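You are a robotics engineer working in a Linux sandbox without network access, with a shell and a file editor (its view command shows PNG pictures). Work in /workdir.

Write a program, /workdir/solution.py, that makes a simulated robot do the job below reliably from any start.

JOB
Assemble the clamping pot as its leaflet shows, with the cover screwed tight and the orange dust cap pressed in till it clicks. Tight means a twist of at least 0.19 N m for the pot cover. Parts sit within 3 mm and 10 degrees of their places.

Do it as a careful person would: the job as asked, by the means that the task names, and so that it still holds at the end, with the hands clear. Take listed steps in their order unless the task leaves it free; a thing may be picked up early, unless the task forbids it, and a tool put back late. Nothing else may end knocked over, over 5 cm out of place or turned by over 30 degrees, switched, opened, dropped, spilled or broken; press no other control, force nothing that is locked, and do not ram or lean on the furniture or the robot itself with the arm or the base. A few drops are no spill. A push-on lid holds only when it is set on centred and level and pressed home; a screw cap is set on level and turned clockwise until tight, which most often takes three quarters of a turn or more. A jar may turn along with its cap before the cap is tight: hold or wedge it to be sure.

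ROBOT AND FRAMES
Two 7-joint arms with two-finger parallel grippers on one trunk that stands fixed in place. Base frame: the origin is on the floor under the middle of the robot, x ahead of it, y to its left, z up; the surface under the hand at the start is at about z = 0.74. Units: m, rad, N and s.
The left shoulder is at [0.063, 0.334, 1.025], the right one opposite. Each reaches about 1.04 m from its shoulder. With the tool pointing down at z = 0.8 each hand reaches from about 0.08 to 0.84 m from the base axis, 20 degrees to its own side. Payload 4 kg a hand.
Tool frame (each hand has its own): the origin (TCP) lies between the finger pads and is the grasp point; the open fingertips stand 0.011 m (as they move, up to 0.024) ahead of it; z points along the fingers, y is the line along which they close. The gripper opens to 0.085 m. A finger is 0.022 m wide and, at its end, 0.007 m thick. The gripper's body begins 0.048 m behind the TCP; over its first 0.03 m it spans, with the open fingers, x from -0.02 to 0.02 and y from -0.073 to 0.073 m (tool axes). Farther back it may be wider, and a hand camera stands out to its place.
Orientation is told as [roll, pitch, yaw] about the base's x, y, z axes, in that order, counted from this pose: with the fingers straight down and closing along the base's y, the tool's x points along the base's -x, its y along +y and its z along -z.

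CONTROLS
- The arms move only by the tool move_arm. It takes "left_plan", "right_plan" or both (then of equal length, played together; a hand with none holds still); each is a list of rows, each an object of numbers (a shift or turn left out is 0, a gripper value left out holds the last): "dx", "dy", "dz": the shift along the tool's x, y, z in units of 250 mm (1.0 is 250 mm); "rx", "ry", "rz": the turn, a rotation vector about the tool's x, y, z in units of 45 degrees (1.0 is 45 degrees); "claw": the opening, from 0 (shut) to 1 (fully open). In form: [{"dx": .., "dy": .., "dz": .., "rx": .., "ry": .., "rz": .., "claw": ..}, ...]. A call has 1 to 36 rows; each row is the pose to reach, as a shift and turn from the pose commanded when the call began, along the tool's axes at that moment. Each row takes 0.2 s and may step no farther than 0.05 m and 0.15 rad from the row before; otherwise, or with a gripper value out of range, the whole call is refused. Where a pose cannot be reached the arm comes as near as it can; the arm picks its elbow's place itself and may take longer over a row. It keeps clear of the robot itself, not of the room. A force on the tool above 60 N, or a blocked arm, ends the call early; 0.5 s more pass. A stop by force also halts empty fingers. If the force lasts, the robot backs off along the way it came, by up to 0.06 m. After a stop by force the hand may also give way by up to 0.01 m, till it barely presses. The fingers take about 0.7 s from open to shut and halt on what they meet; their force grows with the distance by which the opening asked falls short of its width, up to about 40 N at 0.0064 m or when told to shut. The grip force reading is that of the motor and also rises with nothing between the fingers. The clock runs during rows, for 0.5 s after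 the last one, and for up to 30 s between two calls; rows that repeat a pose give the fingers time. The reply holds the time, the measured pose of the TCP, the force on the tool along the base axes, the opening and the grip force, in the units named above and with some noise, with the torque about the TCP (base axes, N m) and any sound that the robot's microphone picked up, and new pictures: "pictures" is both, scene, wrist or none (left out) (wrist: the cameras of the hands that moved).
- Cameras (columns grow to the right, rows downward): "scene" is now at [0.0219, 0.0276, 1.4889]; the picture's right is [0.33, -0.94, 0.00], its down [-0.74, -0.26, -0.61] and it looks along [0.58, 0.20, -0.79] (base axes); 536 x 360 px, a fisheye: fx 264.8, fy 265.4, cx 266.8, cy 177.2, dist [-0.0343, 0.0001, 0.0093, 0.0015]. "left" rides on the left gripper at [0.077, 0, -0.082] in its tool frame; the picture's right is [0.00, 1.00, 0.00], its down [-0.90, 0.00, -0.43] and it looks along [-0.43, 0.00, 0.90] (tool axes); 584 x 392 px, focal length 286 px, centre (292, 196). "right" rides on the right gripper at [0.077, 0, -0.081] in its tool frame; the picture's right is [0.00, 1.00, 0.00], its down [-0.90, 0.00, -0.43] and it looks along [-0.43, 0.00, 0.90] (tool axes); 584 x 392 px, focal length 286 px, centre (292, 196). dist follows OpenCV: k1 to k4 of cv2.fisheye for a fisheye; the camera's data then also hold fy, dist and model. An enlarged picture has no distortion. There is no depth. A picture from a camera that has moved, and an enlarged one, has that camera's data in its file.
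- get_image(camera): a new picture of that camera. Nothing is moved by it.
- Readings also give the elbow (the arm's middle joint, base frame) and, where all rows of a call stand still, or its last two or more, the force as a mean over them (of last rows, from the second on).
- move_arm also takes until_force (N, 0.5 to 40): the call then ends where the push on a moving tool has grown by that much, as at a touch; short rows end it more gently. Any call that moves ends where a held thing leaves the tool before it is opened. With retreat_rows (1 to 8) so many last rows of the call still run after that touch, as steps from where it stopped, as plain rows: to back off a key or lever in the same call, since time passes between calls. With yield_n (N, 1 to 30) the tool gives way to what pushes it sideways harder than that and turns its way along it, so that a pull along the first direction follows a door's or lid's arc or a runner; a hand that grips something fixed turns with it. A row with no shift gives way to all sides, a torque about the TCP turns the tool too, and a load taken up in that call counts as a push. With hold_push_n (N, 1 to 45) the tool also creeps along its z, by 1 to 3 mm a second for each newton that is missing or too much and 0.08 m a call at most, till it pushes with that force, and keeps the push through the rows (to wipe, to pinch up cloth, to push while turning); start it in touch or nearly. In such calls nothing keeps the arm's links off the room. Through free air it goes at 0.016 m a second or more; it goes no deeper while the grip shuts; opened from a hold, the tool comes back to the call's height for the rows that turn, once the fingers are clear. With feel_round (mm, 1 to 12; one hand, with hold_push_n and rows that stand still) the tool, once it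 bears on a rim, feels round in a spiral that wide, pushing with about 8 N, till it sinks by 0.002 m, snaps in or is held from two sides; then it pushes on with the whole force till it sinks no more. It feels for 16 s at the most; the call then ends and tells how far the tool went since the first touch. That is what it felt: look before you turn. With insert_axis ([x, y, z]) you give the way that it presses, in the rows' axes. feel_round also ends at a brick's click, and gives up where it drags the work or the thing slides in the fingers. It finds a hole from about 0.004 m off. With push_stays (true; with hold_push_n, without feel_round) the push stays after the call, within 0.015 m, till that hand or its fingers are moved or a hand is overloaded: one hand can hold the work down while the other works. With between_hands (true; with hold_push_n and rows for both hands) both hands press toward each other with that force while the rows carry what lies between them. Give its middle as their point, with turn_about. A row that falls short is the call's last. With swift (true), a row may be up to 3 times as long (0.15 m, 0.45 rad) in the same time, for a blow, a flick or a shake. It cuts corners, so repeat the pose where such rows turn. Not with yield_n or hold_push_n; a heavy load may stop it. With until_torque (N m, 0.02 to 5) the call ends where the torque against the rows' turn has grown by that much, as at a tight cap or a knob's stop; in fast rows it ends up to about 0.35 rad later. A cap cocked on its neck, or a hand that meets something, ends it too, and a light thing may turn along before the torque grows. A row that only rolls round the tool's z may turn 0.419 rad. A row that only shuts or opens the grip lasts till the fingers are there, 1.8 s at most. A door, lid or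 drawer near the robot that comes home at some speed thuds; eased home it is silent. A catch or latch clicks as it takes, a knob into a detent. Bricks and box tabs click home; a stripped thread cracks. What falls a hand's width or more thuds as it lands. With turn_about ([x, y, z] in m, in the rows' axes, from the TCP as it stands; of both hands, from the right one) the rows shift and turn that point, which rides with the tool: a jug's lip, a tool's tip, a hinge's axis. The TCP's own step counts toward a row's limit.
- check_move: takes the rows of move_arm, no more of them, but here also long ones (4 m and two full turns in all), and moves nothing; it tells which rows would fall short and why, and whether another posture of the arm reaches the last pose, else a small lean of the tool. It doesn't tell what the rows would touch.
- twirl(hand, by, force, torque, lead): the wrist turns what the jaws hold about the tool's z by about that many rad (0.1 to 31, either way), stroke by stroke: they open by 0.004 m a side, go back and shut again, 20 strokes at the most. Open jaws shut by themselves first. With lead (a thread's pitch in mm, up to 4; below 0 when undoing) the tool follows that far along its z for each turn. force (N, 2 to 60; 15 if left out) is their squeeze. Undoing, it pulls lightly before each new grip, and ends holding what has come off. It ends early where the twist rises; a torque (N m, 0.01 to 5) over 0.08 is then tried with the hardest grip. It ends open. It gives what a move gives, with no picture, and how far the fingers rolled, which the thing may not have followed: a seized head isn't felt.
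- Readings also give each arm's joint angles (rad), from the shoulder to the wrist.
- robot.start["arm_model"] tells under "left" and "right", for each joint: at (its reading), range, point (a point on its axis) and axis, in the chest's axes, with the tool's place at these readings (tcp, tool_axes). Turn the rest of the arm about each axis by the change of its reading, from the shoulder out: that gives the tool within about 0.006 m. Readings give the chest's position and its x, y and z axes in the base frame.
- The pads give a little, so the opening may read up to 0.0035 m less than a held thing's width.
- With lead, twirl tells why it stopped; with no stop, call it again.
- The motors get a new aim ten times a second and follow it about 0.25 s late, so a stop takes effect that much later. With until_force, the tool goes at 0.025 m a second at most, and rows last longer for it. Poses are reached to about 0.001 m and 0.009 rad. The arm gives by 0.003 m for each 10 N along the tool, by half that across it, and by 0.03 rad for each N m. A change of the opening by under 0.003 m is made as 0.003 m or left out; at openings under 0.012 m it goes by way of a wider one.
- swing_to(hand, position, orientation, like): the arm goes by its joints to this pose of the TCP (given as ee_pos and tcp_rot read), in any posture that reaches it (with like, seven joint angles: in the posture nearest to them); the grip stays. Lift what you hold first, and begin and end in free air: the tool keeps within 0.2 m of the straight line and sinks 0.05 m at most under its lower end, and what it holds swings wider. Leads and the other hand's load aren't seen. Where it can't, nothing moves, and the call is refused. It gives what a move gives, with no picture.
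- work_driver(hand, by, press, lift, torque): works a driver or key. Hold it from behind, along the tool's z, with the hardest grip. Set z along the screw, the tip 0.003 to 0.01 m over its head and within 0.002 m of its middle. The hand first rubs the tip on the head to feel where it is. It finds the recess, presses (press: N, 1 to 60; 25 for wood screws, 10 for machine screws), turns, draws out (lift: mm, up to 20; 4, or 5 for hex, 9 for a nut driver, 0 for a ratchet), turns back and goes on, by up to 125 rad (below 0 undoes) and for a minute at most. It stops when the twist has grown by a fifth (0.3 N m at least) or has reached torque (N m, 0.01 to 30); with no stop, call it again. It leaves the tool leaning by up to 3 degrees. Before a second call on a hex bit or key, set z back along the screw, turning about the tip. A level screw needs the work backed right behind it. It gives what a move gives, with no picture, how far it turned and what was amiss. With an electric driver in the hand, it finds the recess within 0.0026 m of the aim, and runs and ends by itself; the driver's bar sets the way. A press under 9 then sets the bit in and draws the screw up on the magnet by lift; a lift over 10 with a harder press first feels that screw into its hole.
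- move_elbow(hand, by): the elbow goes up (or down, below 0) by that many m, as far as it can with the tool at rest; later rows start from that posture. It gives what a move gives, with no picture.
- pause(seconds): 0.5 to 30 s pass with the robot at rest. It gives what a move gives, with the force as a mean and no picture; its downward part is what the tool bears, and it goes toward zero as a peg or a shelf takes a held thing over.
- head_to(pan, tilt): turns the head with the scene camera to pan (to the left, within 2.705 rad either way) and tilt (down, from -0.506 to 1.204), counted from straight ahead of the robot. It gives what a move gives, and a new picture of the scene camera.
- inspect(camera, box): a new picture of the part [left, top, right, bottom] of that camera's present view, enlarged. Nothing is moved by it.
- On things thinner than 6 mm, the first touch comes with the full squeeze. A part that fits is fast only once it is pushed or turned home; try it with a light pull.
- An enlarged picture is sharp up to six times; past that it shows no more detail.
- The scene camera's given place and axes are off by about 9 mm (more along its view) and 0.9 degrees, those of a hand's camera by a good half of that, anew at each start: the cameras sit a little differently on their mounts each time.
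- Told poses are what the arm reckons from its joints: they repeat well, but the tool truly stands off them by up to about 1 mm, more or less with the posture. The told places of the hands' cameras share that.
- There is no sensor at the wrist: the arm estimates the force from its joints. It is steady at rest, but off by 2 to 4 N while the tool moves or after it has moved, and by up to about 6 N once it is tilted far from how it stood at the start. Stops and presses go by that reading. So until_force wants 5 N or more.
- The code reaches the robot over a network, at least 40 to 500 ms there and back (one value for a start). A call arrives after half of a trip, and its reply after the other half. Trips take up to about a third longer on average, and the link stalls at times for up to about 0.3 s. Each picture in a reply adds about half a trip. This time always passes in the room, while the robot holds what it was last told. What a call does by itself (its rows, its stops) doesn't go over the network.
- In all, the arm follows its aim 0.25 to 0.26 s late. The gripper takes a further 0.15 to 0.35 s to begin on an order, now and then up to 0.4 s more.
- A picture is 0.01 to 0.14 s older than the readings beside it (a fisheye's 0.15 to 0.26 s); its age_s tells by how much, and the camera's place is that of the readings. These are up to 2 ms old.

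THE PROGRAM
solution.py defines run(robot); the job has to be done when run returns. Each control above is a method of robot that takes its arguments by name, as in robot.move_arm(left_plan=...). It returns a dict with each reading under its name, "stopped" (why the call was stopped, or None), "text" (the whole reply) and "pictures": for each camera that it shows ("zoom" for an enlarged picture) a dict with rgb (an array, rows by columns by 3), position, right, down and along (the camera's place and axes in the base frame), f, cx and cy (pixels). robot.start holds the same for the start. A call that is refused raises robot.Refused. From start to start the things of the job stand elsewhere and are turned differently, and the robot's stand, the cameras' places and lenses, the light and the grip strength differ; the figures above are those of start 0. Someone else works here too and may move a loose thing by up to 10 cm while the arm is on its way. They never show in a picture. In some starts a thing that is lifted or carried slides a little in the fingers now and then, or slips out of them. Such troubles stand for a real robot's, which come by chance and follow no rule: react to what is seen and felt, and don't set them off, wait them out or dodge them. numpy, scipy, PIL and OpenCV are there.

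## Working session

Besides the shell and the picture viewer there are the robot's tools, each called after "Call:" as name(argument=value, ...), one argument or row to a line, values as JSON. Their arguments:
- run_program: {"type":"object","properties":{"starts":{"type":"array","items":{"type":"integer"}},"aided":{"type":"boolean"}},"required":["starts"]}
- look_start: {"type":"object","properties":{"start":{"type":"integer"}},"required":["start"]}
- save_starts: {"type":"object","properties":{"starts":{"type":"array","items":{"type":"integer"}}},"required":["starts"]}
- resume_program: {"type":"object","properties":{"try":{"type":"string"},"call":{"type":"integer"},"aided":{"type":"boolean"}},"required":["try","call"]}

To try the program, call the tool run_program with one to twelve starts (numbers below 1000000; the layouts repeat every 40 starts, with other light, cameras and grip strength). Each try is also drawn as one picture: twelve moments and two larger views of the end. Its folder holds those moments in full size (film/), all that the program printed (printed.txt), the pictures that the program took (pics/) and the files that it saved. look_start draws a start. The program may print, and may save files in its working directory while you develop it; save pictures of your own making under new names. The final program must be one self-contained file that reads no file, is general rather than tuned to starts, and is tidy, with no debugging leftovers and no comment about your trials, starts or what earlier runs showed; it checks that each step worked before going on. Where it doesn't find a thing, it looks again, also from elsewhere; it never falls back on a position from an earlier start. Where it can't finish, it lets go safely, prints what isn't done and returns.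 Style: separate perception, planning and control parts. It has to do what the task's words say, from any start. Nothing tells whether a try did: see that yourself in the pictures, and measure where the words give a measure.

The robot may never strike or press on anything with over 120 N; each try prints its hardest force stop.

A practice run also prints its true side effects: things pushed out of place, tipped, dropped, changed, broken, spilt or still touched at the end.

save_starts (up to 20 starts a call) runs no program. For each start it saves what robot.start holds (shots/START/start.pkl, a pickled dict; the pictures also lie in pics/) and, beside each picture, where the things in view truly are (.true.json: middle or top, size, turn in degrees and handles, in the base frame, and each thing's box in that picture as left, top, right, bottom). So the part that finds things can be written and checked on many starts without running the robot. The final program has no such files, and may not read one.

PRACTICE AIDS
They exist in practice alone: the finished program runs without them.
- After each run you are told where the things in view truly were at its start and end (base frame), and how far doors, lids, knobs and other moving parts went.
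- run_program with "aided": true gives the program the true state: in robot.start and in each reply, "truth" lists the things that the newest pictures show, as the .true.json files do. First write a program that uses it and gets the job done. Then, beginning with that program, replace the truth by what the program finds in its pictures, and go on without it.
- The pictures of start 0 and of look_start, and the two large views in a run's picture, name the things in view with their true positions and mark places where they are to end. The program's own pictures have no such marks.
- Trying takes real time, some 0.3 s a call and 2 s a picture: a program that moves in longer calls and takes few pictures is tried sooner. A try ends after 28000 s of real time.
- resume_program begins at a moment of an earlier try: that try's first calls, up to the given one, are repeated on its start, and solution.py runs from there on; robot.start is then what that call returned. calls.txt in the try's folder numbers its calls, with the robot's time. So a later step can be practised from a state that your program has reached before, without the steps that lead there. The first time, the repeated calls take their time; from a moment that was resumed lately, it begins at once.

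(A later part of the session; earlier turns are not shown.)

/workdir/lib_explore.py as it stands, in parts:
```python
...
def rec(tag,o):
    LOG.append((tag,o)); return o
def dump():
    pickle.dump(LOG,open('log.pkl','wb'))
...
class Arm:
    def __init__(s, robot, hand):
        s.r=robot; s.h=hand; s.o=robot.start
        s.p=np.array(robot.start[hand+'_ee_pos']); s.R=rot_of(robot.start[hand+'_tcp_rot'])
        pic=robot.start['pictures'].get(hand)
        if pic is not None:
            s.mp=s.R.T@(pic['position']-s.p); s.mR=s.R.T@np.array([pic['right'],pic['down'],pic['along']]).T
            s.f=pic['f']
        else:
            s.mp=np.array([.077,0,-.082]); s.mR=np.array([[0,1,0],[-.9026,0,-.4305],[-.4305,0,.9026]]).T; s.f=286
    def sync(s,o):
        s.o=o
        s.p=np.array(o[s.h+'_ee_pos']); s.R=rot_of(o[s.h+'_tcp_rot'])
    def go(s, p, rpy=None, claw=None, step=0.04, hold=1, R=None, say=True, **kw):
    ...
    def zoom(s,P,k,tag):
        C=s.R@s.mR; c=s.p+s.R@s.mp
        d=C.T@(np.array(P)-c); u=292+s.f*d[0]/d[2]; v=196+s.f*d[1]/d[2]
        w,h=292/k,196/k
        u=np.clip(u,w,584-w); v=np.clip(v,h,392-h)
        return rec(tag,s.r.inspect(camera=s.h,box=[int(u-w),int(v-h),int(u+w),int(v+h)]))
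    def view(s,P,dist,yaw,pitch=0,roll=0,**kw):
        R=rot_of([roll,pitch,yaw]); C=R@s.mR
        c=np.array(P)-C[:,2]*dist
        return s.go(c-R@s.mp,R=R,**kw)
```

```bash
cd /workdir; cat > logm.py <<'EOF'
import sys,pickle,cv2,numpy as np
def mont(ims,cols,out,sc=1.0,labels=None):
    o=[]
    for k,im in enumerate(ims):
        im=cv2.resize(im,None,fx=sc,fy=sc,interpolation=cv2.INTER_CUBIC if sc>1 else cv2.INTER_AREA)
        if labels: cv2.putText(im,str(labels[k]),(3,12),0,0.45,(0,255,255),1)
        o.append(im)
    h=max(i.shape[0] for i in o); w=max(i.shape[1] for i in o)
    rows=(len(o)+cols-1)//cols
    M=np.zeros((rows*h,cols*w,3),np.uint8)
    for k,i in enumerate(o):
        M[(k//cols)*h:(k//cols)*h+i.shape[0],(k%cols)*w:(k%cols)*w+i.shape[1]]=i
    cv2.imwrite(out,M)
def bgr(pic): return cv2.cvtColor(np.ascontiguousarray(pic['rgb']),cv2.COLOR_RGB2BGR)
if __name__=='__main__':
    L=dict(pickle.load(open(sys.argv[1]+'/log.pkl','rb')))
    tags=sys.argv[4:]
    mont([cv2.rotate(bgr(list(L[t]['pictures'].values())[0]),cv2.ROTATE_180) for t in tags],int(sys.argv[2]),'v/a.png',float(sys.argv[3]),tags)
EOF
python3 logm.py runs/004_start0 4 0.75 piston0 piston1 cage0 cage1 spring0 spring1 ball0 ball1 fing0.6 fing0.3 fing0.14 fing0
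```

```text
(no output)
```

View /workdir/v/a.png

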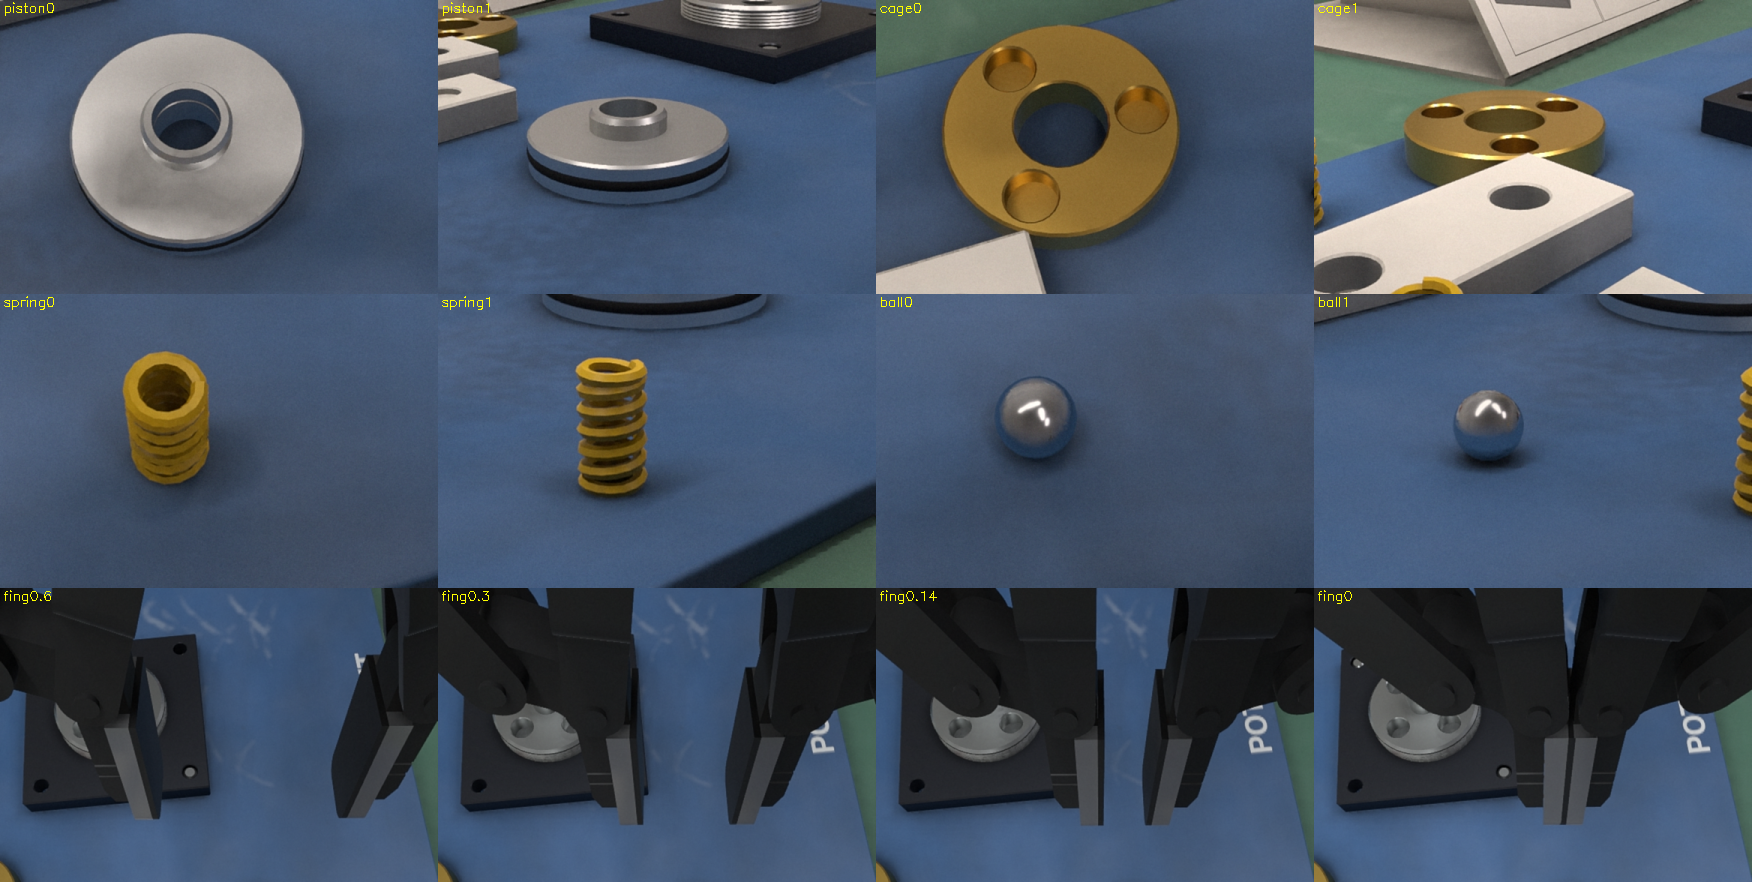

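```bash
cd /workdir; cat >> lib_explore.py <<'EOF'
class Chain:
    def __init__(s, start, hand):
        m=start['arm_model'][hand]
        s.q0=np.array(m['at']); s.lim=np.array(m['range'])
        C=np.array(start['chest axes']).T; c=np.array(start['chest position'])
        s.pt=np.array(m['point'])@C.T+c; s.ax=np.array(m['axis'])@C.T
        s.ax/=np.linalg.norm(s.ax,axis=1)[:,None]
        s.tcp=C@np.array(m['tcp'])+c; s.R=C@np.array(m['tool_axes']).T
    def fk(s,q):
        R=np.eye(3); t=np.zeros(3); P=[];A=[]
        for i in range(7):
            P.append(R@s.pt[i]+t); A.append(R@s.ax[i])
            Ri=cv2.Rodrigues(s.ax[i]*(q[i]-s.q0[i]))[0]
            t=t+R@(s.pt[i]-Ri@s.pt[i]); R=R@Ri
        return R@s.tcp+t, R@s.R, np.array(P), np.array(A)
def yawgo(A,p,yaw_from,yaw_to,pitch=0,**kw):
    n=int(np.ceil(abs(yaw_to-yaw_from)/1.5))
    for y in np.linspace(yaw_from,yaw_to,n+1)[1:]:
        o=A.go(p,[0,pitch,y],**kw); print('   q',o[A.h+'_joint angles'],o[A.h+'_elbow'])
    return o
EOF
cat lib_explore.py > solution.py; cat >> solution.py <<'EOF'
def run(robot):
    rec('start',robot.start)
    R=Arm(robot,'right'); L=Arm(robot,'left')
    B=[0.65,0.02,0.772]
    print(robot.check_move(right_plan=[dict(rz=-2.0)]))
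    print(robot.check_move(right_plan=[dict(rz=2.0)]))
    print(robot.check_move(right_plan=[dict(dx=-2.0)]))
    # leaflet
    o=R.go([0.66,-0.15,0.95],[0,-0.8,0.2],pictures='wrist'); print(o['text'])
    for k,P in enumerate([[0.93,-0.02,0.92],[0.945,-0.1,0.92],[0.96,-0.18,0.92],[0.97,-0.24,0.92]]): R.zoom(P,3.5,f'leaf{k}')
    R.go([0.6,-0.2,0.95],[0,0,0])
    for k,(yaw,pitch) in enumerate([(0,0),(0,-0.8)]):
        R.view([0.633,-0.203,0.80],0.22,yaw,pitch); R.zoom([0.633,-0.203,0.785],2,f'cover{k}')
    for k,(yaw,pitch) in enumerate([(0,0),(-0.3,-0.85)]):
        R.view([0.518,-0.163,0.76],0.22,yaw,pitch); R.zoom([0.518,-0.163,0.76],5,f'cap{k}')
    R.go([0.55,-0.05,0.9],[0,0,0])
    for k,(d,yaw,pitch) in enumerate([(0.2,0,0),(0.2,-0.2,-0.8),(0.2,-0.8,0),(0.2,-1.6,0),(0.2,-2.4,0),(0.2,-3.14,0),(0.28,-3.14,0.3),(0.2,-3.0,0.45),(0.2,-3.9,0),(0.2,-4.6,0)]):
        o=R.view(B,d,yaw,pitch); print('   q',o['right_joint angles'],o['right_elbow'])
        R.zoom(B,2.2*d/0.2,f'base{k}')
    p=np.array([0.55,-0.08,0.85])
    yawgo(R,p,-4.6,-2.7)
    for i in range(16):
        p=p+np.array([[0.0005,0,0],[0,0.0005,0],[-0.0003,-0.0003,0],[0,0,-0.001]][i%4]); R.go(p)
    for i in range(4): R.go(p)
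    for i in range(8):
        p=p+np.array([0,0,-0.002]); R.go(p,step=0.0005)
    for c in [1,0.66,0.14]:
        R.go([0.55,-0.06,0.785],claw=c,hold=4)
        R.go([0.55,-0.06,0.752],step=0.001,until_force=6,hold=0)
        o=robot.pause(seconds=0.5); print(o['right_ee_pos'],o['right_ft_force'],o['right_ft_torque']); R.sync(o)
        for i in range(4): R.go(R.p+[0,0,0.001])
    R.go([0.55,-0.06,0.85])
    dump()
EOF
```

```text
(no output)
```

Call:
run_program(
  starts=[0],
)

```text
start 0: the program ran to its end; ended at 118 s after 90 calls; force stops 0; side effects: none; picture: runs/005_start0/film.png
truly, at the start (base frame, m): die spring middle [0.501, 0.261, 0.759], turned -99.0 degrees; die spring middle [0.666, 0.214, 0.759], turned -38.0 degrees; die spring middle [0.74, 0.195, 0.759], turned -88.0 degrees; die spring middle [0.723, 0.244, 0.759], turned -19.0 degrees; pot piston middle [0.58, 0.169, 0.756], turned 136.0 degrees; ball cage middle [0.736, 0.13, 0.753], turned 54.0 degrees; steel ball middle [0.672, 0.334, 0.754], turned -143.0 degrees; steel ball middle [0.792, 0.302, 0.746], turned 29.0 degrees; steel ball middle [0.547, 0.278, 0.754], turned 48.0 degrees; pot cover middle [0.633, -0.203, 0.783], turned -130.0 degrees; dust cap middle [0.518, -0.163, 0.759], turned 125.0 degrees; pot kit board middle [0.62, 0.02, 0.75], turned -90.0 degrees; clamping pot base middle [0.65, 0.02, 0.772], turned -90.0 degrees; sliding jaw middle [0.71, 0.528, 0.751], turned 92.0 degrees; fixed jaw middle [0.71, 0.592, 0.751], turned 92.0 degrees
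truly, at the end (base frame, m): die spring middle [0.501, 0.261, 0.759], turned -99.0 degrees; die spring middle [0.666, 0.214, 0.759], turned -38.0 degrees; pot piston middle [0.58, 0.169, 0.756], turned 136.0 degrees; ball cage middle [0.736, 0.13, 0.753], turned 54.0 degrees; steel ball middle [0.672, 0.334, 0.754], turned -143.0 degrees; steel ball middle [0.792, 0.302, 0.746], turned 29.0 degrees; steel ball middle [0.547, 0.278, 0.754], turned 48.0 degrees; pot cover middle [0.633, -0.203, 0.783], turned -130.0 degrees; dust cap middle [0.518, -0.163, 0.759], turned 125.0 degrees; pot kit board middle [0.62, 0.02, 0.75], turned -90.0 degrees; clamping pot base middle [0.65, 0.02, 0.772], turned -90.0 degrees; leaflet middle [0.937, -0.121, 0.873], turned -78.0 degrees; sliding jaw middle [0.71, 0.528, 0.751], turned 92.0 degrees; fixed jaw middle [0.71, 0.592, 0.751], turned 92.0 degrees
.765] [0.002, 0.004, -2.698] F [0.1, 0.8, 2.3] w 0.0853 0.3 None
right goal [ 0.5506 -0.0591  0.7669] got [0.5503, -0.0594, 0.7659] [0.002, 0.004, -2.698] F [-0.3, -0.5, 1.0] w 0.0853 0.1 None
right goal [ 0.5506 -0.0591  0.7679] got [0.5505, -0.0594, 0.7671] [0.002, 0.004, -2.698] F [0.5, 0.4, 0.5] w 0.0853 0.1 None
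right goal [ 0.5506 -0.0591  0.7689] got [0.5505, -0.0593, 0.7683] [0.002, 0.004, -2.698] F [0.2, 0.0, 1.7] w 0.0853 0.0 None
right goal [ 0.55  -0.06   0.785] got [0.5495, -0.0609, 0.7842] [0.002, 0.004, -2.698] F [-1.0, -0.8, 0.2] w 0.0564 0.0 None
right goal [ 0.55  -0.06   0.752] got [0.5499, -0.0603, 0.7678] [0.0, 0.004, -2.698] F [-1.3, 0.5, 2.8] w 0.0564 0.4 stopped in row 21 (right hand): the force on the tool changed by as much as was asked; the commanded pose now lies on the row's line, as far along as the tool got
[0.5499, -0.0603, 0.7678] [-1.4, 0.5, 2.3] [0.09, -0.1, -0.05]
right goal [ 0.5499 -0.0603  0.7688] got [0.5502, -0.0603, 0.769] [0.002, 0.004, -2.698] F [-1.0, 0.5, 1.5] w 0.0564 0.0 None
right goal [ 0.5499 -0.0603  0.7698] got [0.5498, -0.0603, 0.7701] [0.002, 0.004, -2.698] F [-0.4, -0.2, 1.0] w 0.0564 0.0 None
right goal [ 0.5499 -0.0603  0.7708] got [0.5499, -0.0604, 0.7709] [0.002, 0.004, -2.698] F [-1.6, 0.2, 0.8] w 0.0564 0.1 None
right goal [ 0.5499 -0.0603  0.7718] got [0.5501, -0.0604, 0.7721] [0.002, 0.004, -2.698] F [-2.1, 0.8, -0.2] w 0.0564 0.1 None
right goal [ 0.55  -0.06   0.785] got [0.5495, -0.0597, 0.7851] [0.0, 0.005, -2.698] F [-1.1, 0.2, 2.2] w 0.0115 0.0 None
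right goal [ 0.55  -0.06   0.752] got [0.5497, -0.0599, 0.7724] [0.0, 0.004, -2.698] F [-1.4, 0.9, 1.8] w 0.0115 0.1 stopped in row 18 (right hand): the force on the tool changed by as much as was asked; the commanded pose now lies on the row's line, as far along as the tool got
[0.5499, -0.0599, 0.7724] [-1.3, 1.0, 1.1] [-0.08, -0.18, -0.05]
right goal [ 0.5499 -0.0599  0.7734] got [0.55, -0.0599, 0.7736] [0.0, 0.005, -2.698] F [-1.4, 0.4, 1.6] w 0.0115 0.1 None
right goal [ 0.5499 -0.0599  0.7744] got [0.5498, -0.0599, 0.7747] [0.0, 0.005, -2.698] F [-0.6, 1.0, 0.2] w 0.0115 0.0 None
right goal [ 0.5499 -0.0599  0.7754] got [0.5498, -0.0597, 0.7756] [0.0, 0.005, -2.698] F [-0.4, 0.1, 0.6] w 0.0115 0.1 None
right goal [ 0.5499 -0.0599  0.7764] got [0.55, -0.0597, 0.7764] [0.0, 0.005, -2.698] F [-0.8, 0.9, 1.1] w 0.0115 0.1 None
right goal [ 0.55 -0.06  0.85] got [0.55, -0.06, 0.8502] [0.0, 0.002, -2.698] F [-1.3, 0.7, 0.8] w 0.0115 0.1 None
```

```bash
cd /workdir; cut -c1-700 runs/005_start0/printed.txt | sed 's/right goal//'; python3 logm.py runs/005_start0 3 1 leaf0 leaf1 leaf2 cover0 cover1 cap0 cap1 base1 base7
```

```text
{'stopped': None, 'text': 'right hand would fall short: row 1 (row 1: joint 6, 7 at its end (1 is at the shoulder); short by 0.001 m and 0.14 rad; another posture of the arm reaches the last pose)', 'right hand would fall short': 'row 1 (row 1: joint 6, 7 at its end (1 is at the shoulder); short by 0.001 m and 0.14 rad; another posture of the arm reaches the last pose)', 'pictures': {}}
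{'stopped': None, 'text': 'every row is in reach', 'every row is in reach': '', 'pictures': {}}
{'stopped': None, 'text': 'right hand would fall short: row 1 (row 1: joint 4, 6 at its end (1 is at the shoulder); short by 0.288 m and 0.0 rad; no clear posture reaches the last pose from here)', 'right hand would fall short': 'row 1 (row 1: joint 4, 6 at its end (1 is at the shoulder); short by 0.288 m and 0.0 rad; no clear posture reaches the last pose from here)', 'pictures': {}}
 [ 0.66 -0.15  0.95] got [0.6605, -0.1506, 0.9501] [0.0, -0.8, 0.201] F [-1.3, -0.4, 2.4] w 0.0853 0.0 None
clock: 2.7
left_ee_pos: [0.472, 0.4125, 1.0832]
left_tcp_rot: [0.0, -0.002, 0.002]
left_ft_force: [0.3, -0.1, -0.4]
left_ft_torque: [-0.08, 0.08, -0.01]
left_width: 0.0853
left_grip_force: 0.0
left_joint angles: [0.585, 0.401, 1.183, 1.463, -0.372, 1.522, -2.555]
left_elbow: [0.2069, 0.2441, 1.41]
right_ee_pos: [0.6605, -0.1506, 0.9501]
right_tcp_rot: [0.0, -0.8, 0.201]
right_ft_force: [-1.3, -0.4, 2.4]
right_ft_torque: [0.12, 0.06, -0.04]
right_width: 0.0853
right_grip_force: 0.0
right_joint angles: [0.581, 0.489, 0.339, 1.93, 0.782, -0.073, 2.194]
right_elbow: [0.23, -0.2252, 1.3949]
right joints allow a turn about the tool's z of: [6.283, -1.571]
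chest position: [-0.0, -0.0, 1.0248]
chest axes: [[1.0, 0.0, -0.0001], [0.0, 1.0, 0.0], [0.0001, 0.0, 1.0]]
head pan, tilt: [0.34, 0.911]
 [ 0.6  -0.2   0.95] got [0.6, -0.2003, 0.9507] [0.005, -0.004, 0.002] F [-1.3, 0.2, 1.2] w 0.0853 0.1 None
 [ 0.6155 -0.2031  0.9172] got [0.6161, -0.203, 0.917] [0.005, -0.002, 0.002] F [-1.4, 1.8, 1.7] w 0.0853 0.0 None
 [ 0.5367 -0.2031  0.8691] got [0.537, -0.2029, 0.8694] [0.003, -0.798, 0.0] F [0.1, 0.9, 1.3] w 0.0853 0.1 None
 [ 0.5005 -0.1631  0.8772] got [0.501, -0.1632, 0.8777] [0.002, 0.0, 0.0] F [-0.8, 0.4, 1.5] w 0.0853 0.1 None
 [ 0.4228 -0.1336  0.8242] got [0.423, -0.1332, 0.824] [0.004, -0.855, -0.3] F [-0.3, -0.2, 1.4] w 0.0853 0.1 None
 [ 0.55 -0.05  0.9 ] got [0.5505, -0.0504, 0.8999] [0.003, 0.003, -0.002] F [0.2, -0.9, 1.6] w 0.0853 0.0 None
 [0.6411 0.02   0.8711] got [0.6421, 0.02, 0.8714] [0.002, 0.001, -0.002] F [-0.9, 0.3, 0.8] w 0.0853 0.0 None
   q [0.29, 1.272, -1.258, 0.63, 1.143, 1.635, 2.253] [0.446, -0.225, 1.155]
 [0.5742 0.0353 0.8347] got [0.5748, 0.0353, 0.8351] [0.0, -0.8, -0.197] F [0.2, 0.1, 1.0] w 0.0853 0.1 None
   q [0.579, 0.962, -0.614, 1.628, 1.618, 1.143, 0.887] [0.3509, -0.1481, 1.269]
 [0.6437 0.0264 0.8711] got [0.6435, 0.027, 0.8717] [0.0, 0.002, -0.796] F [-0.7, 1.0, 0.1] w 0.0853 0.0 None
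   q [0.353, 1.199, -0.904, 0.588, 0.82, 1.553, 1.543] [0.4291, -0.203, 1.182]
 [0.6502 0.0289 0.8711] got [0.6505, 0.0295, 0.8709] [-0.002, 0.002, -1.6] F [-2.0, -0.2, 1.3] w 0.0853 0.0 None
   q [0.382, 1.208, -0.824, 0.522, 0.752, 1.562, 0.784] [0.4259, -0.1911, 1.179]
 [0.6566 0.0261 0.8711] got [0.6565, 0.0262, 0.8715] [-0.003, 0.002, -2.398] F [-0.7, 0.5, 0.2] w 0.0853 0.0 None
   q [0.4, 1.199, -0.709, 0.49, 0.648, 1.557, 0.031] [0.422, -0.1839, 1.1809]
 [0.6589 0.0201 0.8711] got [0.6595, 0.0194, 0.8716] [0.0, 0.0, -3.14] F [-0.1, 1.0, 1.6] w 0.0853 0.0 None
   q [0.4, 1.189, -0.648, 0.499, 0.593, 1.546, -0.691] [0.4211, -0.1848, 1.186]
 [0.6408 0.0202 0.9485] got [0.6406, 0.02, 0.9483] [-0.003, 0.298, -3.142] F [-2.2, 1.0, 0.2] w 0.0853 0.0 None
   q [0.358, 0.862, -0.621, 1.025, 0.714, 1.196, -0.958] [0.3591, -0.2248, 1.3012]
 [0.6153 0.0151 0.8652] got [0.6153, 0.0153, 0.8657] [-0.003, 0.449, -3.002] F [-0.8, -0.4, 1.4] w 0.0853 0.0 None
   q [0.375, 0.805, -0.496, 1.47, 0.932, 0.728, -1.182] [0.342, -0.2261, 1.3191]
 [0.6565 0.0139 0.8711] got [0.6564, 0.0139, 0.8714] [-0.002, 0.005, 2.384] F [-2.0, 0.6, -1.6] w 0.0853 0.1 None
   q [0.407, 1.14, -0.499, 0.569, 0.456, 1.489, -1.426] [0.4121, -0.185, 1.2033]
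 [0.651  0.0111 0.8711] got [0.6508, 0.0115, 0.8714] [-0.004, 0.0, 1.682] F [-0.7, 0.5, 2.0] w 0.0853 0.0 None
   q [0.414, 1.107, -0.417, 0.628, 0.375, 1.449, -2.115] [0.4062, -0.184, 1.2149]
 [ 0.55 -0.08  0.85] got [0.55, -0.0794, 0.8511] [-0.001, 0.002, 2.632] F [-0.3, 0.8, -0.6] w 0.0853 0.1 None
   q [0.129, 0.852, -0.648, 1.384, 0.541, 1.082, -1.374] [0.3722, -0.296, 1.3049]
 [ 0.55 -0.08  0.85] got [0.5506, -0.0798, 0.8505] [0.0, 0.002, -2.702] F [-1.2, -0.2, 1.5] w 0.0853 0.1 None
   q [0.04, 0.927, -0.859, 1.379, 0.721, 1.159, -0.545] [0.394, -0.324, 1.2809]
 [ 0.5505 -0.08    0.85  ] got [0.5506, -0.0798, 0.8506] [0.0, 0.002, -2.704] F [-1.2, -0.2, 1.4] w 0.0853 0.1 None
 [ 0.5505 -0.0795  0.85  ] got [0.5506, -0.0798, 0.8506] [0.0, 0.002, -2.704] F [-1.2, -0.2, 1.5] w 0.0853 0.0 None
 [ 0.5502 -0.0798  0.85  ] got [0.5506, -0.0798, 0.8506] [0.0, 0.002, -2.704] F [-1.3, -0.2, 1.5] w 0.0853 0.1 None
 [ 0.5502 -0.0798  0.849 ] got [0.5506, -0.0797, 0.8494] [0.0, 0.002, -2.704] F [-0.5, 0.3, 2.5] w 0.0853 0.0 None
 [ 0.5507 -0.0798  0.849 ] got [0.5506, -0.0797, 0.8495] [0.0, 0.002, -2.704] F [-0.6, 0.3, 2.5] w 0.0853 0.1 None
 [ 0.5507 -0.0793  0.849 ] got [0.5513, -0.0786, 0.8493] [0.0, 0.002, -2.704] F [0.2, 2.5, 0.9] w 0.0853 0.1 None
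 [ 0.5504 -0.0796  0.849 ] got [0.5511, -0.0797, 0.8493] [0.0, 0.002, -2.704] F [-0.2, 0.5, 2.2] w 0.0853 0.0 None
 [ 0.5504 -0.0796  0.848 ] got [0.5506, -0.0795, 0.8481] [0.0, 0.002, -2.704] F [-0.1, 0.6, 1.4] w 0.0853 0.0 None
 [ 0.5509 -0.0796  0.848 ] got [0.5507, -0.0795, 0.8484] [0.0, 0.002, -2.704] F [-0.1, 0.6, 1.4] w 0.0853 0.1 None
 [ 0.5509 -0.0791  0.848 ] got [0.5515, -0.0782, 0.848] [0.0, 0.002, -2.704] F [-1.0, -0.1, 1.7] w 0.0853 0.0 None
 [ 0.5506 -0.0794  0.848 ] got [0.5507, -0.0787, 0.8483] [0.0, 0.002, -2.704] F [-1.8, 0.8, 2.1] w 0.0853 0.0 None
 [ 0.5506 -0.0794  0.847 ] got [0.5504, -0.0788, 0.8471] [0.0, 0.002, -2.704] F [-0.6, 0.2, 1.1] w 0.0853 0.1 None
 [ 0.5511 -0.0794  0.847 ] got [0.5513, -0.0782, 0.8468] [0.0, 0.002, -2.704] F [-1.5, -0.1, 1.1] w 0.0853 0.2 None
 [ 0.5511 -0.0789  0.847 ] got [0.5514, -0.0782, 0.847] [0.0, 0.002, -2.704] F [-1.4, -0.1, 1.2] w 0.0853 0.1 None
 [ 0.5508 -0.0792  0.847 ] got [0.5514, -0.0782, 0.8469] [0.0, 0.002, -2.704] F [-1.5, 0.0, 1.2] w 0.0853 0.1 None
 [ 0.5508 -0.0792  0.846 ] got [0.5506, -0.0786, 0.8461] [0.0, 0.002, -2.704] F [-1.0, 1.0, 0.6] w 0.0853 0.1 None
 [ 0.5508 -0.0792  0.846 ] got [0.5506, -0.0786, 0.8461] [0.0, 0.002, -2.704] F [-1.1, 1.0, 0.6] w 0.0853 0.0 None
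 [ 0.5508 -0.0792  0.846 ] got [0.5506, -0.0787, 0.8461] [0.0, 0.002, -2.704] F [-1.1, 1.1, 0.6] w 0.0853 0.0 None
 [ 0.5508 -0.0792  0.846 ] got [0.5505, -0.0786, 0.8461] [0.0, 0.002, -2.704] F [-1.1, 1.0, 0.6] w 0.0853 0.1 None
 [ 0.5508 -0.0792  0.846 ] got [0.5505, -0.0786, 0.8461] [0.0, 0.002, -2.704] F [-1.1, 1.1, 0.6] w 0.0853 0.0 None
 [ 0.5508 -0.0792  0.844 ] got [0.5506, -0.0784, 0.844] [0.0, 0.002, -2.704] F [-1.6, -0.8, 2.6] w 0.0853 0.1 None
 [ 0.5508 -0.0792  0.842 ] got [0.5505, -0.0786, 0.8419] [0.0, 0.002, -2.704] F [-1.9, -0.8, 1.8] w 0.0853 0.2 None
 [ 0.5508 -0.0792  0.84  ] got [0.551, -0.0783, 0.8406] [0.0, 0.002, -2.704] F [-3.0, 0.0, 1.9] w 0.0853 0.1 None
 [ 0.5508 -0.0792  0.838 ] got [0.5506, -0.0785, 0.8386] [0.0, 0.002, -2.704] F [-0.9, -0.1, 2.7] w 0.0853 0.0 None
 [ 0.5508 -0.0792  0.836 ] got [0.5505, -0.0783, 0.8364] [0.0, 0.002, -2.704] F [-1.7, 0.6, 2.6] w 0.0853 0.0 None
 [ 0.5508 -0.0792  0.834 ] got [0.5506, -0.0786, 0.8343] [0.0, 0.002, -2.704] F [-0.7, -0.5, 1.8] w 0.0853 0.0 None
 [ 0.5508 -0.0792  0.832 ] got [0.5508, -0.0785, 0.8325] [0.0, 0.002, -2.704] F [-1.0, 0.3, 1.2] w 0.0853 0.1 None
 [ 0.5508 -0.0792  0.83  ] got [0.5507, -0.0784, 0.8303] [0.0, 0.002, -2.704] F [-2.3, 0.8, -0.2] w 0.0853 0.0 None
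 [ 0.55  -0.06   0.785] got [0.5505, -0.0591, 0.7853] [0.0, 0.002, -2.704] F [-1.2, 0.3, 1.2] w 0.0853 0.2 None
 [ 0.55  -0.06   0.752] got [0.5506, -0.0592, 0.7645] [0.01, 0.001, -2.707] F [0.8, 1.3, 1.0] w 0.0853 0.1 stopped in row 27 (right hand): the force on the tool changed by as much as was asked; the commanded pose now lies on the row's line, as far along as the tool got
[0.5506, -0.0591, 0.7649] [-0.1, 1.2, 3.0] [-0.12, 0.01, -0.05]
 [ 0.5506 -0.0591  0.7659] got [0.5505, -0.0592, 0.765] [0.002, 0.004, -2.698] F [0.1, 0.8, 2.3] w 0.0853 0.3 None
 [ 0.5506 -0.0591  0.7669] got [0.5503, -0.0594, 0.7659] [0.002, 0.004, -2.698] F [-0.3, -0.5, 1.0] w 0.0853 0.1 None
 [ 0.5506 -0.0591  0.7679] got [0.5505, -0.0594, 0.7671] [0.002, 0.004, -2.698] F [0.5, 0.4, 0.5] w 0.0853 0.1 None
 [ 0.5506 -0.0591  0.7689] got [0.5505, -0.0593, 0.7683] [0.002, 0.004, -2.698] F [0.2, 0.0, 1.7] w 0.0853 0.0 None
 [ 0.55  -0.06   0.785] got [0.5495, -0.0609, 0.7842] [0.002, 0.004, -2.698] F [-1.0, -0.8, 0.2] w 0.0564 0.0 None
 [ 0.55  -0.06   0.752] got [0.5499, -0.0603, 0.7678] [0.0, 0.004, -2.698] F [-1.3, 0.5, 2.8] w 0.0564 0.4 stopped in row 21 (right hand): the force on the tool changed by as much as was asked; the commanded pose now lies on the row's line, as far along as the tool got
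[0.5499, -0.0603, 0.7678] [-1.4, 0.5, 2.3] [0.09, -0.1, -0.05]
 [ 0.5499 -0.0603  0.7688] got [0.5502, -0.0603, 0.769] [0.002, 0.004, -2.698] F [-1.0, 0.5, 1.5] w 0.0564 0.0 None
 [ 0.5499 -0.0603  0.7698] got [0.5498, -0.0603, 0.7701] [0.002, 0.004, -2.698] F [-0.4, -0.2, 1.0] w 0.0564 0.0 None
 [ 0.5499 -0.0603  0.7708] got [0.5499, -0.0604, 0.7709] [0.002, 0.004, -2.698] F [-1.6, 0.2, 0.8] w 0.0564 0.1 None
 [ 0.5499 -0.0603  0.7718] got [0.5501, -0.0604, 0.7721] [0.002, 0.004, -2.698] F [-2.1, 0.8, -0.2] w 0.0564 0.1 None
 [ 0.55  -0.06   0.785] got [0.5495, -0.0597, 0.7851] [0.0, 0.005, -2.698] F [-1.1, 0.2, 2.2] w 0.0115 0.0 None
 [ 0.55  -0.06   0.752] got [0.5497, -0.0599, 0.7724] [0.0, 0.004, -2.698] F [-1.4, 0.9, 1.8] w 0.0115 0.1 stopped in row 18 (right hand): the force on the tool changed by as much as was asked; the commanded pose now lies on the row's line, as far along as the tool got
[0.5499, -0.0599, 0.7724] [-1.3, 1.0, 1.1] [-0.08, -0.18, -0.05]
 [ 0.5499 -0.0599  0.7734] got [0.55, -0.0599, 0.7736] [0.0, 0.005, -2.698] F [-1.4, 0.4, 1.6] w 0.0115 0.1 None
 [ 0.5499 -0.0599  0.7744] got [0.5498, -0.0599, 0.7747] [0.0, 0.005, -2.698] F [-0.6, 1.0, 0.2] w 0.0115 0.0 None
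 [ 0.5499 -0.0599  0.7754] got [0.5498, -0.0597, 0.7756] [0.0, 0.005, -2.698] F [-0.4, 0.1, 0.6] w 0.0115 0.1 None
 [ 0.5499 -0.0599  0.7764] got [0.55, -0.0597, 0.7764] [0.0, 0.005, -2.698] F [-0.8, 0.9, 1.1] w 0.0115 0.1 None
 [ 0.55 -0.06  0.85] got [0.55, -0.06, 0.8502] [0.0, 0.002, -2.698] F [-1.3, 0.7, 0.8] w 0.0115 0.1 None
```

View /workdir/v/a.png

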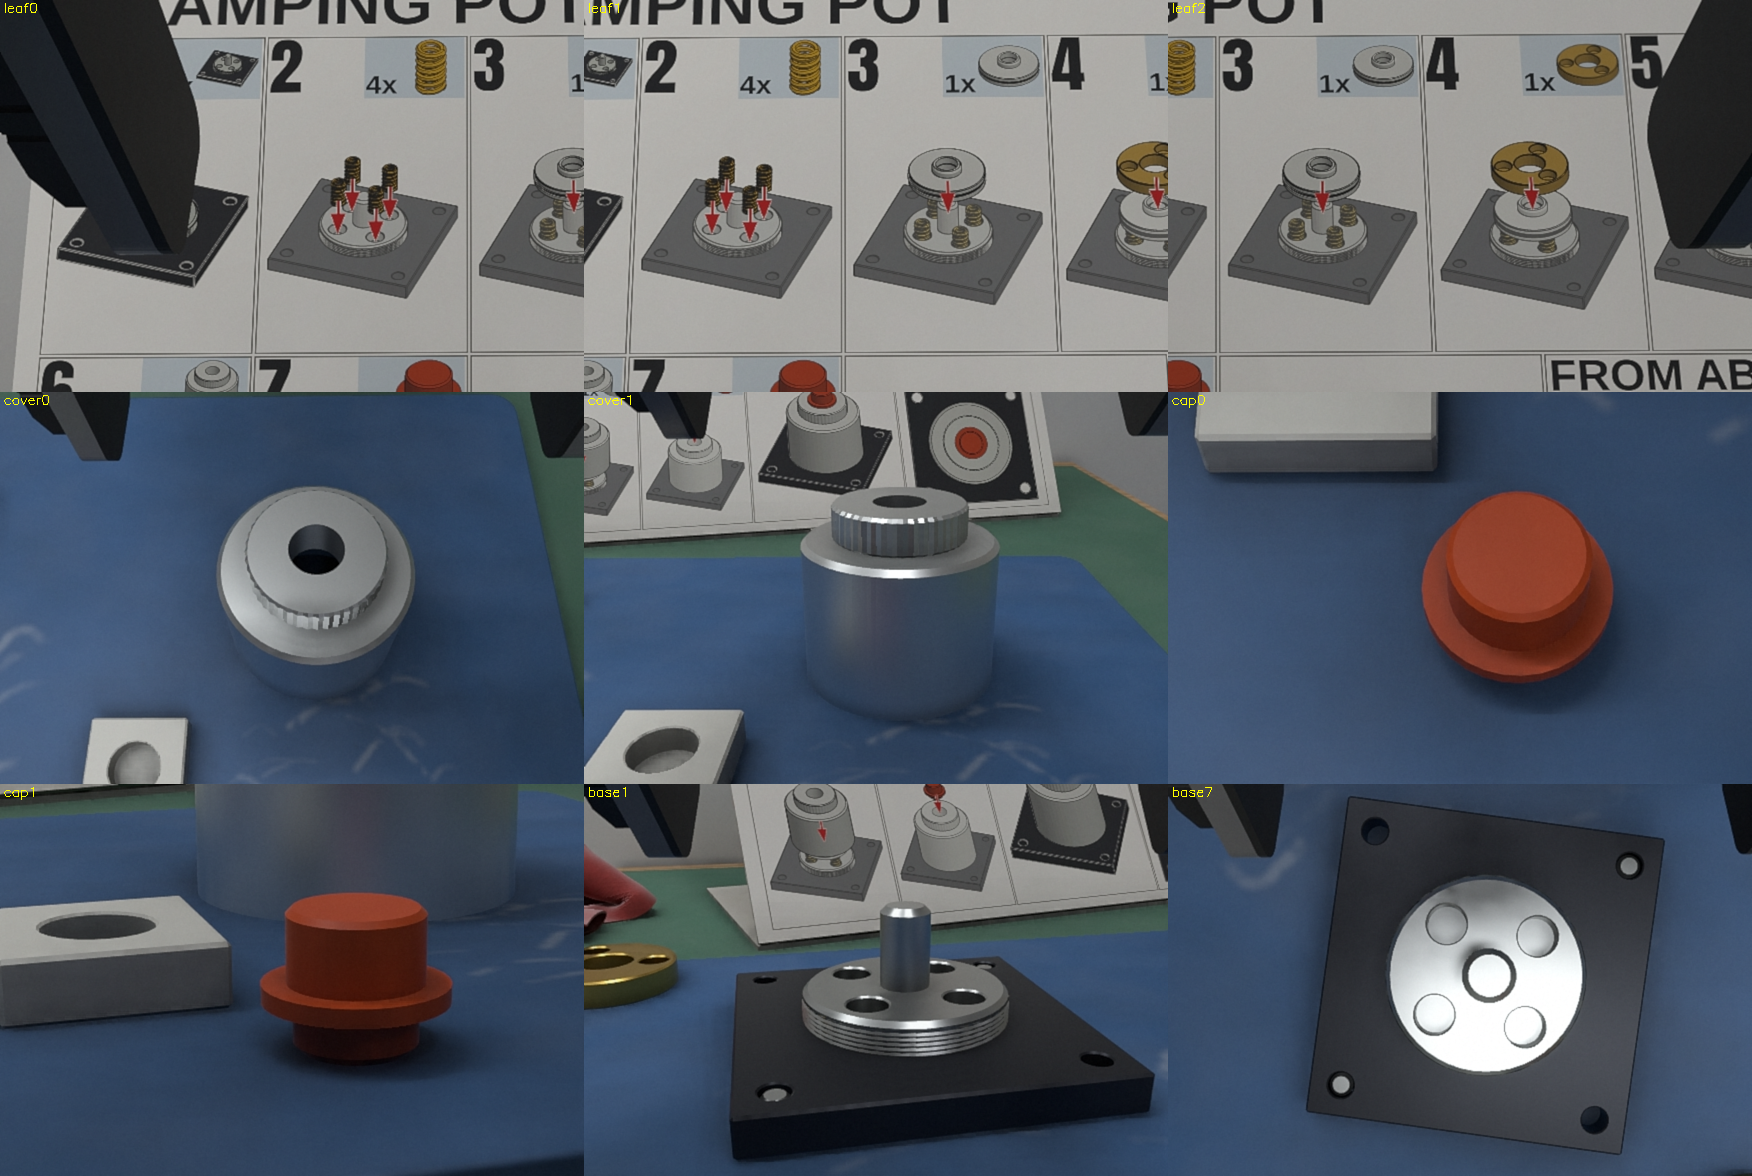

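```bash
cd /workdir; cat > fitlib.py <<'EOF'
import numpy as np, cv2, pickle
from scipy.spatial.transform import Rotation as Rot
from scipy.optimize import least_squares
from scipy.ndimage import map_coordinates
from logm import mont,bgr
R0=np.diag([-1.,1,-1])
def rot_of(rpy): return Rot.from_euler('xyz', rpy).as_matrix() @ R0
def ortho(M):
    u,_,vt=np.linalg.svd(M); return u@vt
class View:
    def __init__(s,pic):
        s.pic=pic; s.c0=np.array(pic['position']); s.C0=ortho(np.array([pic['right'],pic['down'],pic['along']]).T)
        s.f=pic['f']; s.k=np.array([pic['cx'],pic['cy']]); s.img=cv2.GaussianBlur(np.sqrt(pic['rgb'].astype(np.float32))*16,(0,0),0.8)
        s.set(np.zeros(6))
    def set(s,e):
        s.c=s.c0+s.C0@e[:3]; s.C=s.C0@cv2.Rodrigues(np.array(e[3:6],float))[0]
    def proj(s,P):
        d=(P-s.c)@s.C; return d[...,:2]/d[...,2:]*s.f+s.k-0.5
    def hit(s,uv,z):
        d=np.concatenate([(np.asarray(uv,float)+0.5-s.k)/s.f,np.ones(np.shape(uv)[:-1]+(1,))],-1)@s.C.T
        return s.c+d*((z-s.c[2])/d[...,2:])
    def edges(s,P,T,reach,minc=2.0):
        uv=s.proj(P); t=s.proj(P+1e-4*T)-uv; t/=np.linalg.norm(t,axis=1)[:,None]+1e-12
        n=np.stack([-t[:,1],t[:,0]],1); o=np.arange(-reach-1,reach+1.01,0.5)
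        prof=0
        for a in(-1.5,0,1.5):
            q=(uv[:,None]+n[:,None]*o[None,:,None]+a*t[:,None]).astype(np.float32)
            prof=prof+cv2.remap(s.img,q[...,0],q[...,1],cv2.INTER_LINEAR,borderMode=cv2.BORDER_REPLICATE)/3
        g=np.linalg.norm(prof[:,2:]-prof[:,:-2],axis=2); o=o[1:-1]
        i=np.argmax(g[:,1:-1]*np.exp(-0.5*(o[1:-1]/reach)**2),1)+1; r=np.arange(len(P))
        a,b,c=g[r,i-1],g[r,i],g[r,i+1]
        ok=(b>=a)&(b>=c)&(b>minc)&(uv>3).all(1)&(uv[:,0]<s.img.shape[1]-4)&(uv[:,1]<s.img.shape[0]-4)
        d=o[i]+0.5*np.clip(0.5*(a-c)/np.minimum(a-2*b+c,-1e-6),-1,1)
        return uv+n*d[:,None],n,ok,b
def circ(c,r,n=48,a0=0,a1=2*np.pi):
    a=a0+(np.arange(n)+.5)*(a1-a0)/n
    return np.array(c)+r*np.stack([np.cos(a),np.sin(a),0*a],1), np.stack([-np.sin(a),np.cos(a),0*a],1)
def line(a,b,n=30):
    a=np.array(a,float);b=np.array(b,float)
    return a+(b-a)*np.linspace(.05,.95,n)[:,None], np.tile((b-a)/np.linalg.norm(b-a),(n,1))
def draw(v,P,sc=2,col=(0,0,255),im=None):
    if im is None: im=cv2.resize(bgr(v.pic),None,fx=sc,fy=sc,interpolation=cv2.INTER_CUBIC)
    for u in (v.proj(P)+0.5)*sc-0.5:
        cv2.circle(im,(int(u[0]*16),int(u[1]*16)),12,col,-1,cv2.LINE_AA,4)
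    return im
EOF
cat > fit1.py <<'EOF'
from fitlib import *
L=dict(pickle.load(open('runs/005_start0/log.pkl','rb')))
V=[View(L[f'base{k}']['pictures']['zoom']) for k in range(10)]
# params: e(6), x,y,yaw, half, zplate, rboss, zboss, rpock, dpock, rpost, zpost, rhole,dhole
names='x y yaw half zpl rboss zboss rpock dpock rpost zpost rhole dhole'.split()
x=np.r_[np.zeros(6),.65,.02,0,.055,.758,.031,.770,.0068,.0145,.006,.796,.004,.044]
def model(m,v):
    X,Y,yaw,h,zp,rb,zb,rp,dp,rq,zq,rh,dh=m
    Rz=Rot.from_euler('z',yaw).as_matrix(); c=Rz.T@(v.c0-[X,Y,0]); az=np.arctan2(c[1],c[0])
    out=[]
    for k in range(4):
        Q=Rot.from_euler('z',k*np.pi/2).as_matrix()
        near=(Q.T@c)[0]>0.055
        z=0.748 if near else zp
        P,T=line([h,-h,z],[h,h,z]); out.append((P@Q.T,T@Q.T))
        out.append(circ(Q@[dp,dp,zb],rp,24))
        if k%2: out.append(circ(Q@[dh,dh,zp],rh,12))
    out.append(circ([0,0,zb],rb,80)); out.append(circ([0,0,zq],rq,24))
    P=np.vstack([o[0] for o in out]);T=np.vstack([o[1] for o in out])
    return P@Rz.T+[X,Y,0],T@Rz.T
for reach in [20,14,10,6,4,3,2,2,2]:
    obs=[]
    for v in V:
        v.set(x[:6]); P,T=model(x[6:],v); obs.append(v.edges(P,T,reach))
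    free=np.arange(9) if reach>7 else np.arange(len(x))
    def res(y):
        z=x.copy(); z[free]=y; r=[]
        for v,(q,n,ok,b) in zip(V,obs):
            v.set(z[:6]); r.append(((v.proj(model(z[6:],v)[0])-q)*n).sum(1)[ok])
        return np.concatenate(r)
    s=least_squares(res,x[free],loss='cauchy',f_scale=reach/4,x_scale=1e-3,max_nfev=15); x[free]=s.x
    print(reach,np.median(abs(s.fun)),np.round(x[:6]*1000,2))
print(dict(zip(names,np.round(x[6:]*1000,2).tolist())))
ims=[]
for v in V:
    v.set(x[:6]); m=x[6:].copy(); 
    for reach in [3,2,2]:
        q,n,ok,b=v.edges(*model(m,v),reach)
        def res(y):
            return ((v.proj(model(m,v)[0]+y)-q)*n).sum(1)[ok]
        s=least_squares(res,np.zeros(3),loss='cauchy',f_scale=.5,x_scale=1e-3)
    print(np.round(s.x*1000,2),np.median(abs(s.fun)))
    ims.append(draw(v,model(m,v)[0]+s.x)[:,150:-150])
mont([ims[i] for i in (0,1,3,7)],2,'v/a.png')
pickle.dump(x,open('cal_r0.pkl','wb'))
EOF
time python3 fit1.py
```

```text
20 7.777825183195013 [-11.61   1.67  -3.79  12.76  60.65 108.1 ]
14 4.433239021713851 [-12.02  -0.71  -3.23   4.99  74.22 145.8 ]
10 2.593254386473238 [ -4.42  -0.22  -2.57   4.48  48.66 123.62]
6 0.9928553258475952 [ 2.6  -0.39 -0.72  3.03 25.19 62.  ]
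4 0.4926442250025898 [ 6.05 -0.62 -0.91  2.53 13.72 24.32]
3 0.2878392712693111 [ 7.01 -0.91 -1.82  1.6  10.66  9.75]
2 0.2247657550909713 [ 7.08 -0.98 -2.05  1.37 10.61  6.5 ]
2 0.1972062521841867 [ 7.08 -1.   -1.92  1.31 10.66  5.17]
2 0.20032433484221224 [ 7.07 -0.99 -1.89  1.37 10.69  4.84]
{'x': 649.59, 'y': 20.43, 'yaw': 0.39, 'half': 55.05, 'zpl': 758.71, 'rboss': 31.41, 'zboss': 769.33, 'rpock': 7.03, 'dpock': 14.97, 'rpost': 6.03, 'zpost': 795.35, 'rhole': 2.98, 'dhole': 44.02}
[ 0.03  0.11 -0.15] 0.26599008762717
[-0.05 -0.34 -0.01] 0.2561412845813428
[ 0.02 -0.53 -0.73] 0.23567461688045682
[ 0.07 -0.07 -0.29] 0.21518342985056027
[-0.05 -0.07 -0.06] 0.17908022202567736
[0.05 0.03 0.07] 0.21091443735014856
[0.02 0.   0.09] 0.10729129763392346
[-0.01 -0.04  0.01] 0.10918125762165176
[-0.1   0.14 -0.17] 0.18348565140846343
[ 0.07 -0.08  0.08] 0.19509612936793055
real	0m4.611s
user	0m8.263s
sys	0m0.183s
```

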